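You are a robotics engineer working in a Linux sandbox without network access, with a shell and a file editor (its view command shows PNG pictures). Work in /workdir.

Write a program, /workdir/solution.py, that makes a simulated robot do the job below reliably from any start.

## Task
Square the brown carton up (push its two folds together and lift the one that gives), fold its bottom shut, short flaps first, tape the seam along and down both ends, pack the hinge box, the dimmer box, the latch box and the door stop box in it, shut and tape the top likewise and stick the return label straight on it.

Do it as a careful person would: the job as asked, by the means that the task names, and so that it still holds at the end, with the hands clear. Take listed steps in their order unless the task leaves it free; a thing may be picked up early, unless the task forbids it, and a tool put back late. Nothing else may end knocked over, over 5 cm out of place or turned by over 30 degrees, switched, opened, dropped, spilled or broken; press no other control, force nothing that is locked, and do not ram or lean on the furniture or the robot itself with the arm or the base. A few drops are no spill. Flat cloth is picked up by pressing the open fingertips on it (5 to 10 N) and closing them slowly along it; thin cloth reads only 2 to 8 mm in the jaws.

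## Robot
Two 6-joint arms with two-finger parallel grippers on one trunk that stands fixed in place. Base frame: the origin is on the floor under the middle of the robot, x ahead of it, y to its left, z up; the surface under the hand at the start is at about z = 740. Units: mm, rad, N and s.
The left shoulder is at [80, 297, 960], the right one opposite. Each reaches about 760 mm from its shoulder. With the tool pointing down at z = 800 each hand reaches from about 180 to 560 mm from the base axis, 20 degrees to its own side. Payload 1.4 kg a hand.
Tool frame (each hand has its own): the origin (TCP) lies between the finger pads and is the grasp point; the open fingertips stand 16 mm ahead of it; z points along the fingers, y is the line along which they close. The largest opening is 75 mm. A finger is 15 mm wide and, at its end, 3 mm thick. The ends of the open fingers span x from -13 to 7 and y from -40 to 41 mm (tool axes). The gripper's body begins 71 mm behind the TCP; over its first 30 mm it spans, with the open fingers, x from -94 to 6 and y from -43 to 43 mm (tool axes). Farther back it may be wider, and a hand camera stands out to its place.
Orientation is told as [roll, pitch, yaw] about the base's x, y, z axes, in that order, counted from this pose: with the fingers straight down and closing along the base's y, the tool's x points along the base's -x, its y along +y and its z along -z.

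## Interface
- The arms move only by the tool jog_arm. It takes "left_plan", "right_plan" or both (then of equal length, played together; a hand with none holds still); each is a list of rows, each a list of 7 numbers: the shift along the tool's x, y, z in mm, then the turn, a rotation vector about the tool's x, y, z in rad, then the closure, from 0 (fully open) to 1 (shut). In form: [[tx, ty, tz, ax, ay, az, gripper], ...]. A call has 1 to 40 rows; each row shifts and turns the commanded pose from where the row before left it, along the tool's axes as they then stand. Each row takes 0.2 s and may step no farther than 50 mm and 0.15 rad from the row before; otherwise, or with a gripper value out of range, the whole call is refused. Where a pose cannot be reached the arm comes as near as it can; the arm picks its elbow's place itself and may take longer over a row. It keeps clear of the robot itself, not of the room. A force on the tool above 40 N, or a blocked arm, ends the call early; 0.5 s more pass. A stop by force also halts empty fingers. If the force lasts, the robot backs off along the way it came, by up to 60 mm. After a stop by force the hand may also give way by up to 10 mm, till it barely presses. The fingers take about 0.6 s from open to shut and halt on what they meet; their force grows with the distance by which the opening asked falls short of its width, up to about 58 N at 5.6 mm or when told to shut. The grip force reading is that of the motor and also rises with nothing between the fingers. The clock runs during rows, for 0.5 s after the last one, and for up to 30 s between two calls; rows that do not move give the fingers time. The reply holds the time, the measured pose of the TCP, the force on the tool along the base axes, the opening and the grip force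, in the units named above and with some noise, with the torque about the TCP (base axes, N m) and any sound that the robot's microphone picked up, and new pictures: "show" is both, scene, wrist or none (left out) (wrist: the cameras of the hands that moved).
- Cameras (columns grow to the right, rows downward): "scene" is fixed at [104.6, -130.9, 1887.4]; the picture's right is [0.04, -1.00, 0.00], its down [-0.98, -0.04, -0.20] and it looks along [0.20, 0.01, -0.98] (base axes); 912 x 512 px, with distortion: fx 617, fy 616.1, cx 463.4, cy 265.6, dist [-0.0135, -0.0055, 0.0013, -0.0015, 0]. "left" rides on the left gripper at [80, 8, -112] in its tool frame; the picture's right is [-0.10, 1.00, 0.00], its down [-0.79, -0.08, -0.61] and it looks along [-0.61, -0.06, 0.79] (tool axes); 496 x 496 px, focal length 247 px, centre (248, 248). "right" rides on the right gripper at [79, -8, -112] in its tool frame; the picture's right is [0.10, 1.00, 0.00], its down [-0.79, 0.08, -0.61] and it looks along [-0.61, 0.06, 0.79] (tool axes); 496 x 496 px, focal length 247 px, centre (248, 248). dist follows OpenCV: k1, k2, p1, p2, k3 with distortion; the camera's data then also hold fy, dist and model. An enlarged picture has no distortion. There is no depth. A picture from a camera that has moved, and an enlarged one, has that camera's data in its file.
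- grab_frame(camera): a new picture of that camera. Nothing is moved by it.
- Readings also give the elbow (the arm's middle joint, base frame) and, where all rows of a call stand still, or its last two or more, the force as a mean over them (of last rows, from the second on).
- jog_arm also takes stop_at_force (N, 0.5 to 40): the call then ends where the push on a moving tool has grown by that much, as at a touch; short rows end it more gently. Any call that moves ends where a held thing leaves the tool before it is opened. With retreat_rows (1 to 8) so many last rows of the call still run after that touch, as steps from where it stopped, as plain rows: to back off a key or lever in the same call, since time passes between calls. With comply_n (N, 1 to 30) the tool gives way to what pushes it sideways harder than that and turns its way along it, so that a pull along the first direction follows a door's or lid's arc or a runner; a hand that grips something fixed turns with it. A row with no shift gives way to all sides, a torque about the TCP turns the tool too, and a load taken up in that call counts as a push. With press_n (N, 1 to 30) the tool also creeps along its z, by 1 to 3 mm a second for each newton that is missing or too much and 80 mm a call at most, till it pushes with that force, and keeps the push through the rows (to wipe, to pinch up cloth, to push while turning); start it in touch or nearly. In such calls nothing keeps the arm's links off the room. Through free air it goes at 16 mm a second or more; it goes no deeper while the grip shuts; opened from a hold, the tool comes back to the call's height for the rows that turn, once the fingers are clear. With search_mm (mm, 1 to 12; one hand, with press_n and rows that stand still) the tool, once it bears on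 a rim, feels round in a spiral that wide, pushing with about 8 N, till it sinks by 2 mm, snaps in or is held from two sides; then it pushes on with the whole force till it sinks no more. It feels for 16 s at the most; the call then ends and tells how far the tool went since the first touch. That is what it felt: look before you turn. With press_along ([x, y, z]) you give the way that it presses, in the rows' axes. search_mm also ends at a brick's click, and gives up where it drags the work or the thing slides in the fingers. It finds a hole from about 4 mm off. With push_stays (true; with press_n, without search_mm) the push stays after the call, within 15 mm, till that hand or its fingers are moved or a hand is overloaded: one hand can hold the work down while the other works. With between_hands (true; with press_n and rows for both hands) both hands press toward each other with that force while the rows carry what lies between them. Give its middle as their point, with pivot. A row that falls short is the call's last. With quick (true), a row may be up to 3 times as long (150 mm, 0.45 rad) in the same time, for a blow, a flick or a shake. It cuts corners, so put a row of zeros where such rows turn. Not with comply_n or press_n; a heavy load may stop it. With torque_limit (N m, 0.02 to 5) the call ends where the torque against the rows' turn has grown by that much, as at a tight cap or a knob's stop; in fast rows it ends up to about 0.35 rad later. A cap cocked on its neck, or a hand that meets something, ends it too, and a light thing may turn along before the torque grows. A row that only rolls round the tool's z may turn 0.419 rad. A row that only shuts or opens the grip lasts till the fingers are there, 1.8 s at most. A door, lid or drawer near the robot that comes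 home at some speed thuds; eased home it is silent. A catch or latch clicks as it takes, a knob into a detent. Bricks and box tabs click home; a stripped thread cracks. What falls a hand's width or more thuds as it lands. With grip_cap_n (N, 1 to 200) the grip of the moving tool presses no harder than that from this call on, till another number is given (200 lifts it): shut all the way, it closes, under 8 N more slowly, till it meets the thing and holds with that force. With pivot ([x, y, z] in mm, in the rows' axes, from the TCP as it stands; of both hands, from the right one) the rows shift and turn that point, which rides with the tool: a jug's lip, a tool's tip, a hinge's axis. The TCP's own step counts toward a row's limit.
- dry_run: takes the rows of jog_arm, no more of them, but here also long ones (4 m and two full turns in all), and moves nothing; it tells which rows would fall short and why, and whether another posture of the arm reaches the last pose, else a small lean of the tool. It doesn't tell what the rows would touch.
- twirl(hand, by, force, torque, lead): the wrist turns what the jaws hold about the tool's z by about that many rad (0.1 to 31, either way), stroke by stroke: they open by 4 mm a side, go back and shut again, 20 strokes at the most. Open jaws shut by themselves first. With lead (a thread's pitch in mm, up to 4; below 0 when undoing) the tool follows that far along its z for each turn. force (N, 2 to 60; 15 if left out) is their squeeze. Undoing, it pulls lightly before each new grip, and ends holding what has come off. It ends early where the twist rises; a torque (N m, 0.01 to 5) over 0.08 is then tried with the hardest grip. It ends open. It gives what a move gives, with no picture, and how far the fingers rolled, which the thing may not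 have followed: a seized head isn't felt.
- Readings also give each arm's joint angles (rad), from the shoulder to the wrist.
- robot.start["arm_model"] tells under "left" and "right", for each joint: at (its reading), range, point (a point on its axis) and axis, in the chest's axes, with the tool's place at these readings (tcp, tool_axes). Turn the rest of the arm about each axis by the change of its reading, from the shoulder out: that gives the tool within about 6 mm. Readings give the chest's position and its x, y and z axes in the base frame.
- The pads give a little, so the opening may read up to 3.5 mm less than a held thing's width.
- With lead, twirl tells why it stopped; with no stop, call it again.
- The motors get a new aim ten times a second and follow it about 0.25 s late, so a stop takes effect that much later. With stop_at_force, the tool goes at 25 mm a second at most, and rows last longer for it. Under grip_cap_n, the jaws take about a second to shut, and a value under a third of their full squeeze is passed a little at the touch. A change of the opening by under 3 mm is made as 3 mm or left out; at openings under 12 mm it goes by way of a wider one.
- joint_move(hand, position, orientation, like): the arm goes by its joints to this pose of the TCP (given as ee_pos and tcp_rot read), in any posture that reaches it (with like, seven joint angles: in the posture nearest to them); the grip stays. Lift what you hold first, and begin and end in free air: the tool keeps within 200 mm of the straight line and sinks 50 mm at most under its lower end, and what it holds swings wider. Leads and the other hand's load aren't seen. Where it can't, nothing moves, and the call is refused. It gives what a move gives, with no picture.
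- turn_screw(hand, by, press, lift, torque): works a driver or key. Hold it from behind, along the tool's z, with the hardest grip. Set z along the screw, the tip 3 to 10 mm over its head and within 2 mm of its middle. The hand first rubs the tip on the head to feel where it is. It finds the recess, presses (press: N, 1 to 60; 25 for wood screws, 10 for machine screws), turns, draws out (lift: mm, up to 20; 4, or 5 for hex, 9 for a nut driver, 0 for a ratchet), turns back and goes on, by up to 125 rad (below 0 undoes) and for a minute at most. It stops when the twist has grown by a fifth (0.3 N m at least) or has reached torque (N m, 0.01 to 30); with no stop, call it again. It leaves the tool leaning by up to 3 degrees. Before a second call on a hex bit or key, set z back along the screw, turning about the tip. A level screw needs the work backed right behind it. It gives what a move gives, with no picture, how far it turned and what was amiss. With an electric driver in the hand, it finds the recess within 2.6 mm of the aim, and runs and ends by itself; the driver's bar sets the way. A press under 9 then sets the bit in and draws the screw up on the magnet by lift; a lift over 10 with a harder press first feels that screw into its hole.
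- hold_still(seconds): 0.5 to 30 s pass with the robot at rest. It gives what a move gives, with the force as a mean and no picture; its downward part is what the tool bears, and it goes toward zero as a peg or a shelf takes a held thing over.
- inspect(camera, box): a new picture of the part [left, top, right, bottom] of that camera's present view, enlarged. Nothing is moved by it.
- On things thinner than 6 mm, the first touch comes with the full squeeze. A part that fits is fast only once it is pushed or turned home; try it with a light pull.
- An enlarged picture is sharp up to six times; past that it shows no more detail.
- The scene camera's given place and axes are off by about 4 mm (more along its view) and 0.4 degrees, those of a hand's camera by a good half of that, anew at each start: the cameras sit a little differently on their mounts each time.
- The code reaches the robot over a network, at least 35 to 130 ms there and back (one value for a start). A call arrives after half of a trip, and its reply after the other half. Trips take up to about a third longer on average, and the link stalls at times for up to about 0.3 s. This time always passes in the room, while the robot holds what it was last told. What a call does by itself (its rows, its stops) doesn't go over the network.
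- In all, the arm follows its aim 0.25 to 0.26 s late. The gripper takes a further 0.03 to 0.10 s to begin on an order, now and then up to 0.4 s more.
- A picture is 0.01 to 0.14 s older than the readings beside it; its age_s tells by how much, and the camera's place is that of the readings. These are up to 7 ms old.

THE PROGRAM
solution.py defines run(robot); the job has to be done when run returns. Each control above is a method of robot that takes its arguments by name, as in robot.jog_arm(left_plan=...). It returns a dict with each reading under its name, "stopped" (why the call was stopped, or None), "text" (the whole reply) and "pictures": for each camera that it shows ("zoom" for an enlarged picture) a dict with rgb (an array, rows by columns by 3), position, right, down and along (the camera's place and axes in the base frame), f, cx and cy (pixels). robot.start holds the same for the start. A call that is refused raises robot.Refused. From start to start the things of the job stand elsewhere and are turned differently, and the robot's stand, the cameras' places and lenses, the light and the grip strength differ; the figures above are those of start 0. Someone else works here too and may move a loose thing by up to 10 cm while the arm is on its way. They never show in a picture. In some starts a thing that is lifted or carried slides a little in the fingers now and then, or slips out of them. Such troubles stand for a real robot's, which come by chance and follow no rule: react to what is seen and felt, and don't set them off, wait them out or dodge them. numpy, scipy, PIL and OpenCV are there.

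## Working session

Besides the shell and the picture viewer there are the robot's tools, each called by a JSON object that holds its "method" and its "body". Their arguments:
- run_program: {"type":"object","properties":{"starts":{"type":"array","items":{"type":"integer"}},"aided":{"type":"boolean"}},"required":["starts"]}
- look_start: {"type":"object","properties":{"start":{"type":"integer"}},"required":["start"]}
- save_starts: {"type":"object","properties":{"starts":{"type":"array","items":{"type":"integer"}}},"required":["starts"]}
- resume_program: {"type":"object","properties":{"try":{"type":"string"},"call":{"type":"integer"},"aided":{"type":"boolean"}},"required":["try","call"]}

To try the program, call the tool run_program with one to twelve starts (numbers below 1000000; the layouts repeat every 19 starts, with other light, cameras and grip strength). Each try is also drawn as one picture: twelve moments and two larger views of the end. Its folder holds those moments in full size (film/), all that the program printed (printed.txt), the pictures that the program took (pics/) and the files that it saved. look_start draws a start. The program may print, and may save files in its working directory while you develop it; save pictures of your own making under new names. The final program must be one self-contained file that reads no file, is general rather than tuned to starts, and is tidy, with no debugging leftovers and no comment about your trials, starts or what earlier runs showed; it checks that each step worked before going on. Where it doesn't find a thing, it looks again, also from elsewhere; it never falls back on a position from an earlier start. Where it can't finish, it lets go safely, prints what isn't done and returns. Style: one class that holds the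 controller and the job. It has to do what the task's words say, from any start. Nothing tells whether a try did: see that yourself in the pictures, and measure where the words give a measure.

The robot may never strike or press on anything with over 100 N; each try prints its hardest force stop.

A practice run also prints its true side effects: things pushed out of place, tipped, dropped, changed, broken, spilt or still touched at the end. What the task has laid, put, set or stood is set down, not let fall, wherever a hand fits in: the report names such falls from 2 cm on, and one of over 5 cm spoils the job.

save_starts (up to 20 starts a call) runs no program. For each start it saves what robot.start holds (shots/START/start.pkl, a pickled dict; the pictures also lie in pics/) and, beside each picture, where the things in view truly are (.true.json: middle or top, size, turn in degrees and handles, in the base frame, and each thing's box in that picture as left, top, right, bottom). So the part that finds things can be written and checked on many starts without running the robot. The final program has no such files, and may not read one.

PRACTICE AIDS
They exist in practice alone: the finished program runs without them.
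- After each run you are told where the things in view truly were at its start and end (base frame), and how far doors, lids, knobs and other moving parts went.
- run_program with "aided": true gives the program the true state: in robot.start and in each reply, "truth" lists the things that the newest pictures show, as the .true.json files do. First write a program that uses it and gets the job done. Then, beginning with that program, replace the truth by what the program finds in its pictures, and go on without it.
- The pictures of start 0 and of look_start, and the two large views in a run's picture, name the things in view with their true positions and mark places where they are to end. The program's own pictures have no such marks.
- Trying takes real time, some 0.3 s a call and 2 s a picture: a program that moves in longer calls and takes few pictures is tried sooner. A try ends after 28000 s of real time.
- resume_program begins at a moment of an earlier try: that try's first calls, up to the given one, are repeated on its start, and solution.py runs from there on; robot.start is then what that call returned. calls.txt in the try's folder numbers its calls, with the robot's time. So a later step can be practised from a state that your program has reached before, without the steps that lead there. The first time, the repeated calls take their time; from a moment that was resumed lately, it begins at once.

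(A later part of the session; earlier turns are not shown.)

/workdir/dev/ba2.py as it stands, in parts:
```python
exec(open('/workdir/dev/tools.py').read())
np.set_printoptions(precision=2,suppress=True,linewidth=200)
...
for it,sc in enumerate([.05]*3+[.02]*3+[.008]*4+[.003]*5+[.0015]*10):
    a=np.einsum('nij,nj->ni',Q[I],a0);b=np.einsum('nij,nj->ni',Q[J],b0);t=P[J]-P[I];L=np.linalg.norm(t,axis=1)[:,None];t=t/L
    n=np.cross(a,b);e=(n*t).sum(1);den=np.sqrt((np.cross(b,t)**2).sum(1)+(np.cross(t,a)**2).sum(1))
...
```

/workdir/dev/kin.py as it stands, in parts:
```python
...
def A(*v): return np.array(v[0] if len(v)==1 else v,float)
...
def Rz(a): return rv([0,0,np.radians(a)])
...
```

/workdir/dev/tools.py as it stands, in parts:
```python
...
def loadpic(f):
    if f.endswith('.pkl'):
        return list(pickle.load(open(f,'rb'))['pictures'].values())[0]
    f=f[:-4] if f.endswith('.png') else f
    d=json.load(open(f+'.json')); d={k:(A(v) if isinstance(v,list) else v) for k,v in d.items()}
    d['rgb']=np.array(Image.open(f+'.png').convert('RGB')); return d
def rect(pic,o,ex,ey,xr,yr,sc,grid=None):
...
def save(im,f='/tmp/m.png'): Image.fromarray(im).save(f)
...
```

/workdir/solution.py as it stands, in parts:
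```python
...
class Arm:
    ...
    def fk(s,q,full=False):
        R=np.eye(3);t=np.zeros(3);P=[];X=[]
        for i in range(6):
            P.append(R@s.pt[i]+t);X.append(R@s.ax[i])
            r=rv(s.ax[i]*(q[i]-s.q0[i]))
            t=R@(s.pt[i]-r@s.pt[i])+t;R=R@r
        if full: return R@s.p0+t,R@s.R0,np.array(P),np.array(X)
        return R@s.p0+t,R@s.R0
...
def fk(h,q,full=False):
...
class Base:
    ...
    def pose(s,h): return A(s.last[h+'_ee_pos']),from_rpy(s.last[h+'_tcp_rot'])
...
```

```bash
cd /workdir/dev; cat >> tools.py <<'E'
def alltruth(s):
    T={}
    for c in ('scene','left','right'):
        for t in json.load(open(f'/workdir/shots/{s}/pics/000_{c}.true.json'))['things']: T[t['name'].replace('brown carton ','')]=t
    return T
def carton_pose(T):
    ins=T['inside']; C=Rz(ins['yaw']+90); return A(*ins['top'][:2],740)+C@A(44.5,0,0),C
E
cat > /tmp/a.py <<'E'
exec(open('/workdir/dev/tools.py').read())
ims=[]
for s in range(19):
    T=alltruth(s); pic=loadpic(f'/workdir/shots/{s}/pics/000_scene')
    im=rect(pic,A(0,0,745),A(0,-1,0),A(1,0,0),(-700,700),(-50,950),.28,200)
    cv2.putText(im,str(s),(170,30),0,.8,(0,255,0),2); ims.append(im)
    c,C=carton_pose(T); o=''
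    for n in ('red tape gun','return label','hinge box','dimmer box','latch box','door stop box'):
        if n in T: o+=' %s %d,%d@%d'%(n[:3],*(C.T@(A(T[n]['centre'])-c))[:2],(T[n]['yaw']-T['inside']['yaw']-90+180)%360-180)
    print(s,c[:2].round(),T['inside']['yaw']+90,o,[T[k]['now'] for k in ('left wall','right wall','back wall') if k in T])
ims.append(ims[0]*0)
save(np.vstack([np.hstack(ims[i:i+5]) for i in range(0,20,5)]))
E
python3 /tmp/a.py
```

```text
0 [248. 116.] 6.0  red 81,-485@-3 ret -2,-664@-73 hin -16,193@-153 dim 119,233@-53 lat 276,-92@113 doo 235,51@-156 [2.0, 178.0]
1 [363. 109.] 17.0  red 36,-365@-13 ret -90,-546@-95 hin 69,175@168 dim 41,302@121 lat 289,92@-95 doo 190,301@-51 [2.0, 178.0]
2 [523. 267.] -3.0  red 17,-411@10 ret 32,-607@-74 hin -179,119@97 dim -106,271@3 lat 151,211@-141 doo 22,205@-6 [2.0, 2.0, 178.0]
3 [454.  94.] -1.0  red 19,-390@2 ret 101,-524@-90 hin -37,267@163 dim 153,203@-4 lat 81,300@93 doo 197,59@-7 [2.0, 178.0]
4 [481. 206.] 5.0  ret 104,-523@-90 hin -136,251@-73 dim -25,282@-110 lat 175,274@86 doo 191,128@-177 [2.0, 2.0, 178.0]
5 [474. 213.] -11.0  red 114,-388@9 ret 165,-549@-90 hin -112,175@157 dim 60,299@-56 lat 235,282@179 doo 170,171@141 [2.0, 178.0]
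6 [405. 155.] -3.0  red 72,-365@-4 ret 83,-575@-67 hin -67,216@-85 dim 113,242@123 lat 252,113@-93 doo 219,-44@-68 [2.0, 2.0]
7 [448. 107.] -6.0  ret 101,-525@-90 hin -112,187@62 dim -23,219@-92 lat -128,302@47 doo 179,282@76 [2.0, 2.0, 178.0]
8 [352. 120.] 1.0  red 19,-391@2 ret 102,-524@-90 hin 5,316@-104 dim 195,294@-10 lat 55,195@114 doo 200,173@-2 [2.0, 178.0]
9 [421. 145.] 17.0  ret -60,-549@-90 hin 25,310@-171 dim 295,235@-51 lat 122,197@-84 doo 296,105@-71 [2.0, 2.0, 178.0]
10 [394.  79.] -7.0  red 158,-293@12 ret 224,-482@-94 hin -149,232@-68 dim 221,339@36 lat -65,318@-177 doo 57,266@-49 [2.0, 178.0]
11 [355. 154.] 8.0  red 39,-422@1 ret -2,-587@-118 hin -48,280@-98 dim 51,276@84 lat 171,159@-156 doo 305,251@47 [2.0, 178.0]
12 [404. 134.] -4.0  ret 181,-549@-76 hin -167,173@-88 dim -79,195@-102 lat 38,173@-167 doo 202,218@86 [2.0, 2.0, 178.0]
13 [424.  59.] 4.0  ret 102,-524@-90 hin -106,257@82 dim 192,59@126 lat 71,188@30 doo 199,294@104 [2.0, 2.0, 178.0]
14 [443. 130.] 8.0  ret -142,-562@-79 hin -139,203@-123 dim -134,337@168 lat -20,248@81 doo 132,259@28 [2.0, 2.0, 178.0]
15 [506. 145.] 0.0  red 17,-391@2 ret 98,-526@-90 hin -108,220@-91 dim -21,220@-92 lat 65,219@-88 doo 209,252@93 [2.0, 178.0]
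16 [418. 139.] 6.0  red -56,-413@-17 ret -153,-572@-121 hin -131,248@-82 dim -29,205@-94 lat 60,217@-110 doo 138,178@71 [2.0, 2.0, 178.0]
17 [451.  71.] 8.0  red -69,-355@-4 ret 6,-557@-98 hin -55,235@79 dim -27,379@89 lat 148,278@2 doo 319,218@-88 [2.0, 178.0]
18 [ 276. -170.] -43.0  ret 97,-525@-90 hin -108,220@-91 dim 209,47@-103 lat -16,225@-58 doo 203,224@86 [2.0, 178.0]
```

View /tmp/m.png

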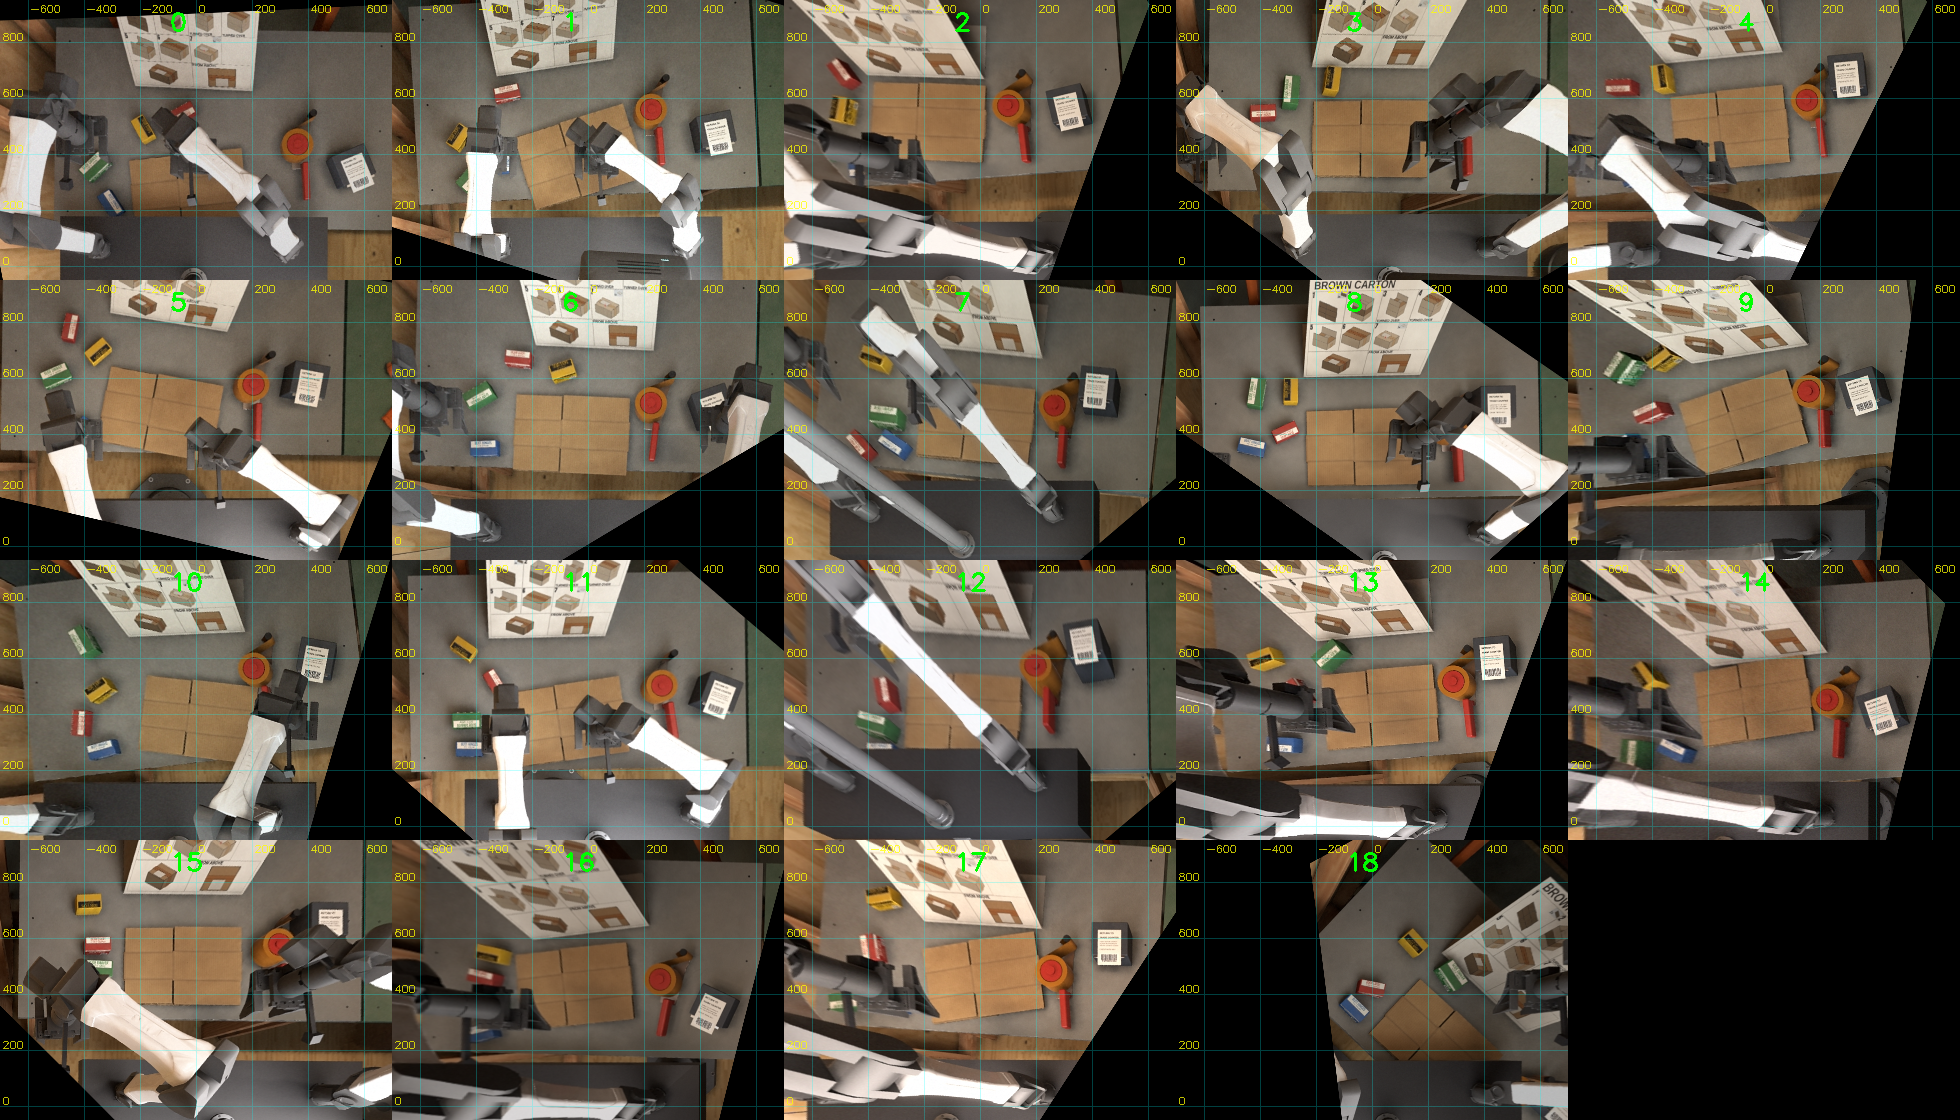

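```bash
mkdir -p /workdir/src; cd /workdir/src; cat > 00_geometry.py <<'E'
import cv2
import numpy as np
from scipy import sparse
from scipy.optimize import least_squares
from scipy.spatial.transform import Rotation

HANDS = ("left", "right")
SIDE = {"left": 1, "right": -1}
OTHER = {"left": "right", "right": "left"}
DOWN = np.diag([-1.0, 1.0, -1.0])
LIMITS = np.array([[-2.58309, 3.01942], [-1.53589, 2.05949], [0.03491, 3.05433],
                   [-1.53589, 1.53589], [0.03491, 3.10669], [-2.05949, 2.05949]])
TABLE = 740.0


def vec(*v):
    return np.array(v[0] if len(v) == 1 else v, float)


def unit(v):
    v = np.asarray(v, float)
    return v / np.linalg.norm(v, axis=-1, keepdims=True)


def norm(v):
    return np.linalg.norm(v, axis=-1)


def rot(v):
    """Rotation matrix of a rotation vector."""
    return cv2.Rodrigues(np.asarray(v, float))[0]


def log(R):
    return Rotation.from_matrix(R).as_rotvec()


def rx(deg):
    return rot([np.radians(deg), 0, 0])


def ry(deg):
    return rot([0, np.radians(deg), 0])


def rz(deg):
    return rot([0, 0, np.radians(deg)])


def sin(deg):
    return np.sin(np.radians(deg))


def cos(deg):
    return np.cos(np.radians(deg))


def heading(v):
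    return np.degrees(np.arctan2(v[1], v[0]))


def wrap(deg, period=360.0):
    return (deg + period / 2) % period - period / 2


def axes(z, x=None, y=None):
    """Tool axes with z as given and x (or y) as near as can be to the one given."""
    z = unit(z)
    if x is None:
        x = np.cross(y, z)
    x = unit(vec(x) - z * np.dot(x, z))
    return np.column_stack([x, np.cross(z, x), z])


class Pose:
    """A rigid placement: origin p and axes R."""

    def __init__(self, p=(0, 0, 0), R=np.eye(3)):
        self.p, self.R = vec(p), vec(R)

    def __call__(self, *points):
        return vec(*points) @ self.R.T + self.p

    def __matmul__(self, other):
        return Pose(self(other.p), self.R @ other.R)

    def __add__(self, shift):
        return Pose(self.p + vec(shift), self.R)

    def inv(self):
        return Pose(-self.R.T @ self.p, self.R.T)

    def ahead(self, mm):
        return Pose(self(0, 0, mm), self.R)

    def toward(self, other, t):
        return Pose(self.p + t * (other.p - self.p), self.R @ rot(t * log(self.R.T @ other.R)))

    def yaw(self):
        return heading(self.R[:, 0])


def forward(hand, q):
    """The tool's pose at these joint angles."""
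    s = SIDE[hand]
    fore = q[1] + q[2] - np.pi / 2
    pitch = fore + q[3]
    r = 20 + 264 * np.sin(q[1]) + 245 * np.cos(fore) + 60 * np.sin(fore) + 74 * np.cos(pitch)
    z = 264 * np.cos(q[1]) - 245 * np.sin(fore) + 60 * np.cos(fore) - 74 * np.sin(pitch)
    base = rot([0, 0, -s * q[0]])
    R = base @ rot([0, pitch - np.pi / 2, 0]) @ rot([s * (q[4] - np.pi / 2), 0, 0]) @ DOWN @ rot([0, 0, -s * q[5]])
    return Pose(vec(60, 300 * s, 960) + base @ vec(r, 0, z) + R @ vec(44, 0, 166.25), R)


def inverse(hand, pose):
    """Joint angles for a tool pose, and the least room to a limit in degrees (below 0: out of reach)."""
    s = SIDE[hand]
    d = pose(-44, 0, -166.25) - vec(60, 300 * s, 960)
    azimuth = np.arctan2(d[1], d[0])
    local = rot([0, 0, -azimuth]) @ pose.R
    pitch = np.arctan2(-local[2, 2], local[0, 2])
    pitch += 2 * np.pi * (pitch < -2.0)
    lean = np.arcsin(np.clip(local[1, 2], -1, 1))
    u, v = np.hypot(d[0], d[1]) - 20 - 74 * np.cos(pitch), d[2] + 74 * np.sin(pitch)
    upper, fore, span = 264.0, np.hypot(245, 60), np.hypot(u, v)
    bend = np.arccos(np.clip((span ** 2 - upper ** 2 - fore ** 2) / (2 * upper * fore), -1, 1))
    shoulder = np.arctan2(u, v) - np.arctan2(fore * np.sin(bend), upper + fore * np.cos(bend))
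    elbow = bend + np.arctan2(60, 245)
    rest = (rot([0, pitch - np.pi / 2, 0]) @ rot([lean, 0, 0]) @ DOWN).T @ local
    q = vec(-s * azimuth, shoulder, elbow, pitch - shoulder - elbow + np.pi / 2, np.pi / 2 + s * lean,
            -s * np.arctan2(rest[1, 0], rest[0, 0]))
    room = np.degrees(np.minimum(q - LIMITS[:, 0], LIMITS[:, 1] - q)).min()
    return q, min(room, upper + fore - span)


class View:
    """A picture with the place and lens of its camera."""

    def __init__(self, name, picture):
        self.name, self.rgb = name, picture["rgb"]
        R = np.column_stack([picture[k] for k in ("right", "down", "along")])
        self.told = self.pose = Pose(picture["position"], Rotation.from_matrix(R).as_matrix())
        self.f = vec(picture["f"], picture.get("fy") or picture["f"])
        self.c = vec(picture["cx"], picture["cy"])
        self.dist = None if picture.get("dist") is None else vec(picture["dist"])
        self.size = vec(self.rgb.shape[1], self.rgb.shape[0])

    def project(self, points):
        """Pixels (from the picture's corner) of points; those behind the camera land far outside."""
        d = (np.asarray(points, float) - self.pose.p) @ self.pose.R
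        depth = np.maximum(d[..., 2], 1e-3)
        x, y = np.clip(d[..., 0] / depth, -50, 50), np.clip(d[..., 1] / depth, -50, 50)
        if self.dist is not None:
            k1, k2, p1, p2, k3 = self.dist
            r2 = np.minimum(x * x + y * y, 2.0)
            k = 1 + r2 * (k1 + r2 * (k2 + r2 * k3))
            x, y = x * k + 2 * p1 * x * y + p2 * (r2 + 2 * x * x), y * k + p1 * (r2 + 2 * y * y) + 2 * p2 * x * y
        return np.stack([x, y], -1) * self.f + self.c

    def rays(self, pixels):
        """Unit rays through pixels, in the camera's axes."""
        xy = (np.atleast_2d(pixels) - self.c) / self.f
        if self.dist is not None:
            xy = cv2.undistortPoints(xy[:, None], np.eye(3), self.dist)[:, 0]
        return unit(np.c_[xy, np.ones(len(xy))])

    def on_plane(self, pixels, point, normal=(0, 0, 1)):
        d = self.rays(pixels) @ self.pose.R.T
        return self.pose.p + d * ((vec(point) - self.pose.p) @ vec(normal) / (d @ vec(normal)))[:, None]

    def sample(self, pixels, image=None):
        uv = (pixels - 0.5).astype(np.float32)
        return cv2.remap(self.rgb if image is None else image, uv[..., 0], uv[..., 1], cv2.INTER_LINEAR)

    def inside(self, pixels, border=2):
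        return ((pixels > border) & (pixels < self.size - border)).all(-1)


class Failed(Exception):
    """A step of the job could not be done."""


E
cat > 10_motion.py <<'E'
class Job:
    """The controller of the two arms and the packing job."""

    def __init__(self, robot):
        self.robot = robot
        self.last = robot.start
        self.offset = {h: np.zeros(6) for h in HANDS}
        self.lens_error = {c: Pose() for c in HANDS + ("scene",)}
        self.mount = {h: self.read(h).inv() @ View(h, robot.start["pictures"][h]).told for h in HANDS}
        self.sent = {h: self.read(h) for h in HANDS}
        self.grip = {h: 0.0 for h in HANDS}

    # ---- poses: "read" is what the motors tell, all others are corrected by the joint offsets

    def read(self, hand):
        return Pose(self.last[hand + "_ee_pos"], Rotation.from_euler("xyz", self.last[hand + "_tcp_rot"]).as_matrix() @ DOWN)

    def corrected(self, hand, pose):
        return forward(hand, inverse(hand, pose)[0] + self.offset[hand])

    def at(self, hand):
        return self.corrected(hand, self.read(hand))

    def aim(self, hand):
        return self.corrected(hand, self.sent[hand])

    def room(self, hand, pose):
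        """Least distance to a joint limit (degrees) or to the end of the reach (mm)."""
        q, room = inverse(hand, pose)
        q = q - self.offset[hand]
        return min(room + 3 * (room > 3), np.degrees(np.minimum(q - LIMITS[:, 0], LIMITS[:, 1] - q)).min())

    def force(self, hand):
        return vec(self.last[hand + "_force"])

    def width(self, hand):
        return float(self.last[hand + "_grip_width"])

    # ---- motion

    def play(self, plans, **options):
        """Play lists of (pose, closure), one a row. Returns False if the motion was stopped."""
        count = max(len(plan) for plan in plans.values())
        for first in range(0, count, 40):
            rows = {}
            for hand, plan in plans.items():
                rows[hand + "_plan"] = []
                for i in range(first, min(count, first + 40)):
                    pose, self.grip[hand] = plan[min(i, len(plan) - 1)]
                    q = np.clip(inverse(hand, pose)[0] - self.offset[hand], LIMITS[:, 0] + 0.005, LIMITS[:, 1] - 0.005)
                    step = self.sent[hand].inv() @ forward(hand, q)
                    shift, turn = step.p, log(step.R)
                    scale = 1 / max(1.0, norm(shift) / 49.5, norm(turn) / 0.149)
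                    self.sent[hand] = self.sent[hand] @ Pose(shift * scale, rot(turn * scale))
                    row = np.r_[shift * scale, turn * scale, self.grip[hand]]
                    rows[hand + "_plan"].append([round(float(v), 6) for v in row])
            self.last = self.robot.jog_arm(**rows, **options)
            if self.last["stopped"] or "press_n" in options or "comply_n" in options:
                for hand in plans:
                    self.sent[hand] = self.read(hand)
            if self.last["stopped"]:
                return False
        return True

    def move(self, left=None, right=None, speed=150.0, spin=35.0, grip=None, rest=0, joints=False, **options):
        """Move through poses on straight lines (or by the joints), at mm/s and degrees/s."""
        ways = {h: w if isinstance(w, list) else [w] for h, w in (("left", left), ("right", right)) if w is not None}
        now = {h: self.aim(h) for h in ways}
        closure = {h: self.grip[h] if grip is None else grip[h] if isinstance(grip, dict) else grip for h in ways}
        plans = {h: [] for h in ways}
        for i in range(max(len(w) for w in ways.values())):
            goal = {h: w[min(i, len(w) - 1)] for h, w in ways.items()}
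            seconds = 0.0
            for h in ways:
                probe = [self.between(h, now[h], goal[h], t, joints) for t in np.linspace(0, 1, 7 if joints else 2)]
                for a, b in zip(probe, probe[1:]):
                    part = max(norm(b.p - a.p) / speed, np.degrees(norm(log(a.R.T @ b.R))) / spin)
                    seconds = max(seconds, part * (len(probe) - 1))
            count = max(1, int(np.ceil(seconds / 0.2 - 0.05)))
            for h in ways:
                plans[h] += [(self.between(h, now[h], goal[h], k / count, joints), closure[h]) for k in range(1, count + 1)]
            now = goal
        return self.play({h: plan + plan[-1:] * rest for h, plan in plans.items()}, **options)

    @staticmethod
    def between(hand, a, b, t, joints):
        if not joints:
            return a.toward(b, t)
        return forward(hand, (1 - t) * inverse(hand, a)[0] + t * inverse(hand, b)[0])

    def go(self, hand, way, **options):
        return self.move(**{hand: way}, **options)

    def jaws(self, hand, opening, rest=3, **options):
        """Set the opening in mm."""
        return self.go(hand, self.aim(hand), grip=float(np.clip(1 - opening / 75, 0, 1)), rest=rest, **options)

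E
cat > 20_calibration.py <<'E'
    # ---- cameras and self-calibration

    def place_view(self, view):
        """Give a view the corrected place of its camera."""
        if view.name == "scene":
            view.pose = view.told @ self.lens_error["scene"]
        else:
            view.tool = self.corrected(view.name, view.told @ self.mount[view.name].inv())
            view.pose = view.tool @ self.mount[view.name] @ self.lens_error[view.name]
        return view

    def look(self, camera, box=None):
        if box is None:
            picture = self.robot.grab_frame(camera=camera)["pictures"][camera]
        else:
            picture = self.robot.inspect(camera=camera, box=[int(v) for v in box])["pictures"]["zoom"]
        view = self.place_view(View(camera, picture))
        view.opening = None if camera == "scene" else self.width(camera)
        return view

    @staticmethod
    def features(view):
        """SIFT features of a picture and of slanted copies of it, so that far-apart views match."""
        gray = cv2.cvtColor(view.rgb, cv2.COLOR_RGB2GRAY)
        mask = np.full(gray.shape, 255, np.uint8)
        if view.name != "scene":
            outline = [(240, 200), (258, 200), (330, 315), (405, 340), (405, 420), (355, 496), (140, 496), (90, 420),
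                       (90, 340), (168, 315)]
            cv2.fillPoly(mask, [np.int32(outline * view.size / 496)], 0)
        sift = cv2.SIFT_create(nfeatures=900 if view.name != "scene" else 2000, contrastThreshold=0.015)
        places, marks = [np.zeros((0, 2))], [np.zeros((0, 128), np.float32)]
        for squeeze, angle in ((1, 0), (1.8, 0), (1.8, 45), (1.8, 90), (1.8, 135)):
            M = 1.3 * np.diag([1 / squeeze, 1]) @ rz(angle)[:2, :2]
            corners = vec([(0, 0), (1, 0), (0, 1), (1, 1)]) * view.size @ M.T
            warp, size = np.c_[M, -corners.min(0)], tuple(int(v) for v in np.ptp(corners, axis=0))
            keys, marked = sift.detectAndCompute(cv2.warpAffine(gray, warp, size, flags=cv2.INTER_CUBIC),
                                                 cv2.erode(cv2.warpAffine(mask, warp, size), np.ones((9, 9))))
            if keys:
                places.append((vec([k.pt for k in keys]) - 0.25 - warp[:, 2]) @ np.linalg.inv(M).T + 0.5)
                marks.append(np.sqrt(marked / marked.sum(1, keepdims=True)))
        return np.vstack(places), np.vstack(marks)

    def match_views(self, views):
        """Pairs of rays that meet in one point: both views' numbers and both rays."""
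        found = [self.features(v) for v in views]
        pairs = []
        for i, (places_i, marks_i) in enumerate(found):
            for j, (places_j, marks_j) in enumerate(found[:i]):
                if views[i].name == views[j].name == "scene" or min(len(places_i), len(places_j)) < 20:
                    continue
                likeness = marks_i @ marks_j.T
                best = likeness.argmax(1)
                top = likeness[np.arange(len(best)), best]
                keep = np.flatnonzero((top > 0.88) & (top >= likeness.max(0)[best]))
                elsewhere = np.abs(places_j[None] - places_j[best[keep]][:, None]).max(2) > 5
                second = np.where(elsewhere, likeness[keep], 0).max(1)
                keep = keep[1 - top[keep] < 0.56 * (1 - second)]
                if len(keep) >= 8:
                    pairs.append(np.c_[np.tile([i, j], (len(keep), 1)), views[i].rays(places_i[keep]),
                                       views[j].rays(places_j[best[keep]])])
        if not pairs:
            raise Failed("the cameras see nothing in common")
        pairs = np.vstack(pairs)
        return pairs[:, 0].astype(int), pairs[:, 1].astype(int), pairs[:, 2:5], pairs[:, 5:8]

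    def calibrate(self, views):
        """Find the joint offsets and camera mounts with which the rays of matched features meet."""
        first, second, rays_a, rays_b = self.match_views(views)
        n = len(views)
        lens = np.r_[[0.005] * 3, [2.0] * 3]
        arm = np.r_[np.radians([1.5, 0.6, 0.6, 2.5, 2.5, 3.0]), lens]
        play = np.r_[[0.0015] * 3, [0.5] * 3]
        spread = np.r_[arm, arm, [0.007] * 3, [4.0] * 3,
                       np.ravel([play * (0.02 if v.name == "scene" else 1) for v in views])]

        def cameras(x):
            for k, hand in enumerate(HANDS):
                self.offset[hand] = x[12 * k:12 * k + 6].copy()
            for name, k in (("left", 6), ("right", 18), ("scene", 24)):
                self.lens_error[name] = Pose(x[k + 3:k + 6], rot(x[k:k + 3]))
            return [self.place_view(v).pose for v in views]

        x = np.zeros(len(spread))
        for scale in [0.06] * 3 + [0.025] * 3 + [0.01] * 4 + [0.004] * 4 + [0.002] * 6:
            chain = np.c_[np.zeros((6 * n, 30)), np.eye(6 * n)]
            moved = [cameras(x + np.eye(len(x))[k] * spread * 0.01) for k in range(30)]
            poses = cameras(x)
            for k in range(30):
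                chain[:, k] = np.ravel([np.r_[log(b.R @ a.R.T), b.p - a.p] for a, b in zip(poses, moved[k])]) / (0.01 * spread[k])
            own = x[30:].reshape(n, 6)
            R = vec([rot(d[:3]) @ pose.R for d, pose in zip(own, poses)])
            P = vec([pose.p for pose in poses]) + own[:, 3:]
            a, b = np.einsum("nij,nj->ni", R[first], rays_a), np.einsum("nij,nj->ni", R[second], rays_b)
            length = norm(P[second] - P[first])[:, None]
            t = (P[second] - P[first]) / length
            normal = np.cross(a, b)
            miss = (normal * t).sum(1)
            lever = np.hypot(norm(np.cross(b, t)), norm(np.cross(t, a))) + 1e-6
            weight = (lever > 0.2) / (1 + (miss / lever / scale) ** 2) / (lever * scale * 2)
            slide = (normal - t * miss[:, None]) / length
            values = np.c_[np.cross(a, np.cross(b, t)), -slide, np.cross(b, np.cross(t, a)), slide] * weight[:, None]
            columns = np.c_[6 * first[:, None] + np.arange(6), 6 * second[:, None] + np.arange(6)]
            J = sparse.csr_matrix((values.ravel(), (np.repeat(np.arange(len(miss)), 12), columns.ravel())),
                                  shape=(len(miss), 6 * n))
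            x -= np.linalg.solve(chain.T @ (J.T @ J).toarray() @ chain + np.diag(spread ** -2.0),
                                 chain.T @ (J.T @ (miss * weight)) + x / spread ** 2)
        cameras(x)
        good = np.abs(miss / lever) < 0.003
        return good.sum(), good.mean()

    def survey(self):
        """Look over the table from several postures with both hands, and calibrate on those pictures."""
        postures = [((230, 430, 1030), (0, -25, 0)), ((400, 400, 940), (-55, -35, 10)), ((330, 170, 1060), (25, -35, -20)),
                    ((400, 150, 910), (65, -5, 0)), ((210, 190, 960), (-25, -25, 25)), ((340, 330, 1010), (15, -10, -30)),
                    ((250, 500, 990), (-20, -10, 0))]
        views = []
        self.move(**{h: Pose(np.maximum(self.aim(h).p, (-999, -999, 980)), self.aim(h).R) for h in HANDS}, grip=1.0)
        for (x, y, z), (yaw, pitch, roll) in postures:
            goals = {h: Pose((x, s * y, z), rz(s * yaw) @ rx(s * roll) @ ry(pitch) @ DOWN) for h, s in SIDE.items()}
            self.move(**goals, joints=True, speed=220, spin=40, rest=2)
            views += [self.look(h) for h in HANDS]
        views.append(self.look("scene"))
        count, share = self.calibrate(views)
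        if count < 500 or share < 0.4:
            raise Failed("the cameras could not be calibrated")
        return views

E
cd ../dev; cat > harness.py <<'E'

import pickle,base64,zlib,time,traceback
from PIL import Image
np.set_printoptions(precision=1,suppress=True,linewidth=200)
class Counter:
    def __init__(s,robot,n): s.__dict__.update(r=robot,n=n,start=robot.start,Refused=robot.Refused,truth=robot.start.get('truth'),log=open('log.txt','w'))
    def __getattr__(s,k):
        f=getattr(s.r,k)
        def g(**kw):
            r=f(**kw); s.n+=1
            if r.get('truth'): s.truth=r['truth']
            s.log.write('#%d %s %s | %s\n'%(s.n,k,{a:(len(b) if a.endswith('plan') else b) for a,b in kw.items()},r['text'].replace('\n',' ')[:900])); s.log.flush()
            if r.get('stopped'): print('  [%d] STOP'%s.n,r['stopped'][:90])
            return r
        return g
def P(*a): print(*[np.round(v,1) if isinstance(v,(float,np.floating)) else v for v in a])
class Dev(Job):
    def __init__(s,robot):
        s.views=0
        if STATE:
            d=pickle.loads(zlib.decompress(base64.b64decode(STATE)))
            s.__dict__.update(dec(d)); s.robot=Counter(robot,s.ncall); s.last=dict(s.last,**{k:v for k,v in robot.start.items() if k.startswith(('left_','right_','time'))})
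        else: Job.__init__(s,Counter(robot,0))
    def check(s,name):
        s.ncall=s.robot.n; d={k:v for k,v in s.__dict__.items() if k not in('robot',)}
        d['last']={k:v for k,v in s.last.items() if k not in('pictures','truth')}
        pickle.dump(enc(d),open('ck_%s.pk'%name,'wb')); print('CK',name,'call',s.robot.n,'t=%.0f'%s.last['time'])
    def look(s,camera,box=None):
        v=Job.look(s,camera,box); v.call=s.robot.n
        pickle.dump(enc({k:x for k,x in v.__dict__.items() if k!='rgb'}),open('v%03d.pk'%s.robot.n,'wb')); cv2.imwrite('v%03d.png'%s.robot.n,v.rgb[...,::-1])
        pickle.dump(s.robot.truth,open('t%03d.pk'%s.robot.n,'wb'))
        return v
    def snap(s,name,cam='scene',at=None,r=260):
        box=None
        if at is not None:
            v=s.scene0 if cam=='scene' else s.look(cam); u=v.project(vec(at)); k=r*v.f[0]/norm(vec(at)-v.pose.p); h=vec(k*v.size[0]/v.size[1],k); h=h/max(1,(2*h/v.size).max())
            u=np.clip(u,h,v.size-h); box=[*(u-h),*(u+h)]
        v=s.look(cam,box); Image.fromarray(v.rgb).save(name+'.png'); return v
    def T(s): return {t['name'].replace('brown carton ',''):t for t in s.robot.truth or []}
    def ang(s,tag=''):
        T=s.T(); c=T.get('brown carton',{})
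        print('  ',tag,' '.join('%s=%d'%(''.join(w[0] for w in k.replace('back','B').split()),t['now']) for k,t in sorted(T.items()) if 'now' in t),c.get('centre'),c.get('yaw'),c.get('tilt'))
    def rep(s,tag='',hs=HANDS):
        o='%s'%tag
        for h in hs:
            a,c=s.at(h),s.aim(h); o+=' | %s %s e%s F%s w%.1f'%(h[0],a.p.round(),a.p-c.p,s.force(h).round(),s.width(h))
        print(o)
    def play(s,plans,**o):
        for h,pl in plans.items():
            m=min(s.room(h,p) for p,g in pl)
            if m<0: print('  !! room',h,round(m,1),'call',s.robot.n+1)
        return Job.play(s,plans,**o)
def enc(o):
    if isinstance(o,Pose): return ('POSE',o.p,o.R)
    if isinstance(o,View): return ('VIEW',enc({k:v for k,v in o.__dict__.items() if k!='rgb'}))
    if isinstance(o,dict): return {k:enc(v) for k,v in o.items()}
    if isinstance(o,(list,tuple)): return type(o)(enc(v) for v in o)
    return o
def dec(o):
    if isinstance(o,tuple) and o and isinstance(o[0],str) and o[0]=='POSE': return Pose(o[1],o[2])
    if isinstance(o,tuple) and o and isinstance(o[0],str) and o[0]=='VIEW':
        v=View.__new__(View); v.__dict__.update(dec(o[1])); return v
    if isinstance(o,dict): return {k:dec(v) for k,v in o.items()}
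    if isinstance(o,(list,tuple)): return type(o)(dec(v) for v in o)
    return o
E
cat > b.py <<'E'
#!/usr/bin/env python3
"""b.py exp.py [checkpoint.pk]  -> /workdir/solution.py (dev build)"""
import sys,glob,base64,zlib,ast,pickle
src=''.join(open(f).read() for f in sorted(glob.glob('/workdir/src/[0-8]*.py')))
st=base64.b64encode(zlib.compress(open(sys.argv[2],'rb').read())).decode() if len(sys.argv)>2 else ''
out=src+open('/workdir/dev/harness.py').read()+'STATE=%r\n'%st+open(sys.argv[1]).read()
ast.parse(out); open('/workdir/solution.py','w').write(out)
if st: print('resume at call',pickle.load(open(sys.argv[2],'rb'))['ncall'])
E
chmod +x b.py
cat > lib.py <<'E'
import glob,sys,json
exec(''.join(open(f).read() for f in sorted(glob.glob('/workdir/src/[0-8]*.py')))+open('/workdir/dev/harness.py').read())
def loadview(run,n):
    v=View.__new__(View); v.__dict__.update(dec(pickle.load(open(f'/workdir/runs/{run}/v{n:03d}.pk','rb')))); v.rgb=cv2.imread(f'/workdir/runs/{run}/v{n:03d}.png')[...,::-1].copy(); return v
def loadtruth(run,n): return {t['name'].replace('brown carton ',''):t for t in pickle.load(open(f'/workdir/runs/{run}/t{n:03d}.pk','rb')) or []}
def viewlist(run): return sorted(int(f.split('/v')[-1][:-3]) for f in glob.glob(f'/workdir/runs/{run}/v[0-9]*.pk'))
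def loadjob(run,ck):
    j=Job.__new__(Job); j.__dict__.update(dec(pickle.load(open(f'/workdir/runs/{run}/ck_{ck}.pk','rb')))); return j
def alltruth(s):
    T={}
    for c in ('scene','left','right'):
        for t in json.load(open(f'/workdir/shots/{s%19}/pics/000_{c}.true.json'))['things']: T[t['name'].replace('brown carton ','')]=t
    return T
def poly(im,v,Pts,col=(0,255,255),closed=True,k=1):
    Pts=vec(Pts)
    if closed: Pts=np.vstack([Pts,Pts[:1]])
    for a,b in zip(Pts[:-1],Pts[1:]):
        Q=a+(b-a)*np.linspace(0,1,12)[:,None]; Q=Q[(Q-v.pose.p)@v.pose.R[:,2]>10]
        if len(Q)>1: cv2.polylines(im,[np.round((v.project(Q)*k-.5)*16).astype(np.int32)],False,col,1,cv2.LINE_AA,4)
def rect(v,o,ex,ey,xr,yr,sc,grid=None):
    X,Y=np.meshgrid(np.arange(xr[0],xr[1],1/sc),np.arange(yr[1],yr[0],-1/sc))
    im=v.sample(v.project(vec(o)+X[...,None]*vec(ex)+Y[...,None]*vec(ey)))
    if grid:
        g=im.copy()
        for x in range(int(np.ceil(xr[0]/grid)*grid),int(xr[1]),grid):
            u=int((x-xr[0])*sc); cv2.line(g,(u,0),(u,g.shape[0]),(0,255,255),1); cv2.putText(im,str(x),(u+2,12),0,.35,(255,255,0),1)
        for y in range(int(np.ceil(yr[0]/grid)*grid),int(yr[1]),grid):
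            w=int((yr[1]-y)*sc); cv2.line(g,(0,w),(g.shape[1],w),(0,255,255),1); cv2.putText(im,str(y),(2,w-2),0,.35,(255,255,0),1)
        im=cv2.addWeighted(im,.75,g,.25,0)
    return im
def save(im,f='/tmp/m.png'): Image.fromarray(im).save(f)
def tile(ims,cols,w=None):
    if w: ims=[cv2.resize(i,(w,int(i.shape[0]*w/i.shape[1])),interpolation=cv2.INTER_AREA) for i in ims]
    h=max(i.shape[0] for i in ims);w=max(i.shape[1] for i in ims)
    ims=[np.pad(i,((0,h-i.shape[0]),(0,w-i.shape[1]),(0,0))) for i in ims]; ims+=[ims[0]*0]*(-len(ims)%cols)
    save(np.vstack([np.hstack(ims[i:i+cols]) for i in range(0,len(ims),cols)]))
E
cat > /tmp/a.py <<'E'
exec(open('/workdir/dev/lib.py').read())
import sys; sys.path.insert(0,'/workdir/dev'); import kin
rng=np.random.default_rng(0)
for h in HANDS:
    q=vec(0,.6,1.4,.5,1.57,0)+rng.uniform(-.7,.7,6); p=forward(h,q); print(p.p-kin.fk(h,q)[0],abs(p.R-kin.fk(h,q)[1]).max(),abs(inverse(h,p)[0]-q).max())
postures = [((230, 430, 1030), (0, -25, 0)), ((400, 400, 940), (-55, -35, 10)), ((330, 170, 1060), (25, -35, -20)),
                    ((400, 150, 910), (65, -5, 0)), ((210, 190, 960), (-25, -25, 25)), ((340, 330, 1010), (15, -10, -30)),
                    ((250, 500, 990), (-20, -10, 0))]
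for p,(y,pi,r) in postures:
    T=Pose(p,rz(y)@rx(r)@ry(pi)@DOWN); q,m=inverse('left',T); c=T(80,8,-112); d=T.R@vec(-.3,0,.95)
    print(np.degrees(q).round(),round(m),'cam',c.round(),'look',(c+d*(740-c[2])/d[2]).round(),'W',T(-44,0,-166).round())
E
python3 /tmp/a.py
```

```text
[0. 0. 0.] 6.661338147750939e-16 3.3306690738754696e-16
[-0. -0.  0.] 2.220446049250313e-16 2.220446049250313e-16
[-43. -22. 111.  72.  73. -40.] 16 cam [ 110.  438. 1098.] look [438. 438. 740.] W [ 200.  430. 1199.]
[-25.   5. 110.  48.  57. -78.] 40 cam [325. 506. 987.] look [548. 264. 740.] W [ 343.  432. 1099.]
[ 29. -20. 109.  54. 107.  54.] 34 cam [ 203.  136. 1100.] look [711. 229. 740.] W [ 253.  195. 1211.]
[19. 23. 91. 65. 95. 84.] 23 cam [ 355.   72. 1015.] look [403. 176. 740.] W [ 412.  177. 1079.]
[ 60. -21. 129.  63. 124.  27.] 25 cam [  92.  221. 1025.] look [410. 220. 740.] W [ 152.  138. 1113.]
[-23.   3.  99.  71.  59.  -4.] 17 cam [ 231.  358. 1089.] look [486. 217. 740.] W [ 332.  416. 1158.]
[-44.   1. 100.  74.  81. -63.] 14 cam [ 160.  541. 1086.] look [330. 479. 740.] W [ 264.  495. 1161.]
```

```bash
cd /workdir/dev; cat > e4.py <<'E'
def run(robot):
    s=Dev(robot); t=time.time(); s.scene0=s.look('scene')
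    c=s.calibrate
    def cal(v):
        t=time.time(); r=c(v); print('cal',r,round(time.time()-t)); return r
    s.calibrate=cal
    s.survey(); del s.calibrate
    s.scene0=s.place_view(s.scene0)
    for h in HANDS: print(h,np.degrees(s.offset[h]),s.lens_error[h].p)
    print(s.lens_error['scene'].p,np.degrees(log(s.lens_error['scene'].R)))
    s.check('cal')
E
./b.py e4.py
```

```text
(no output)
```

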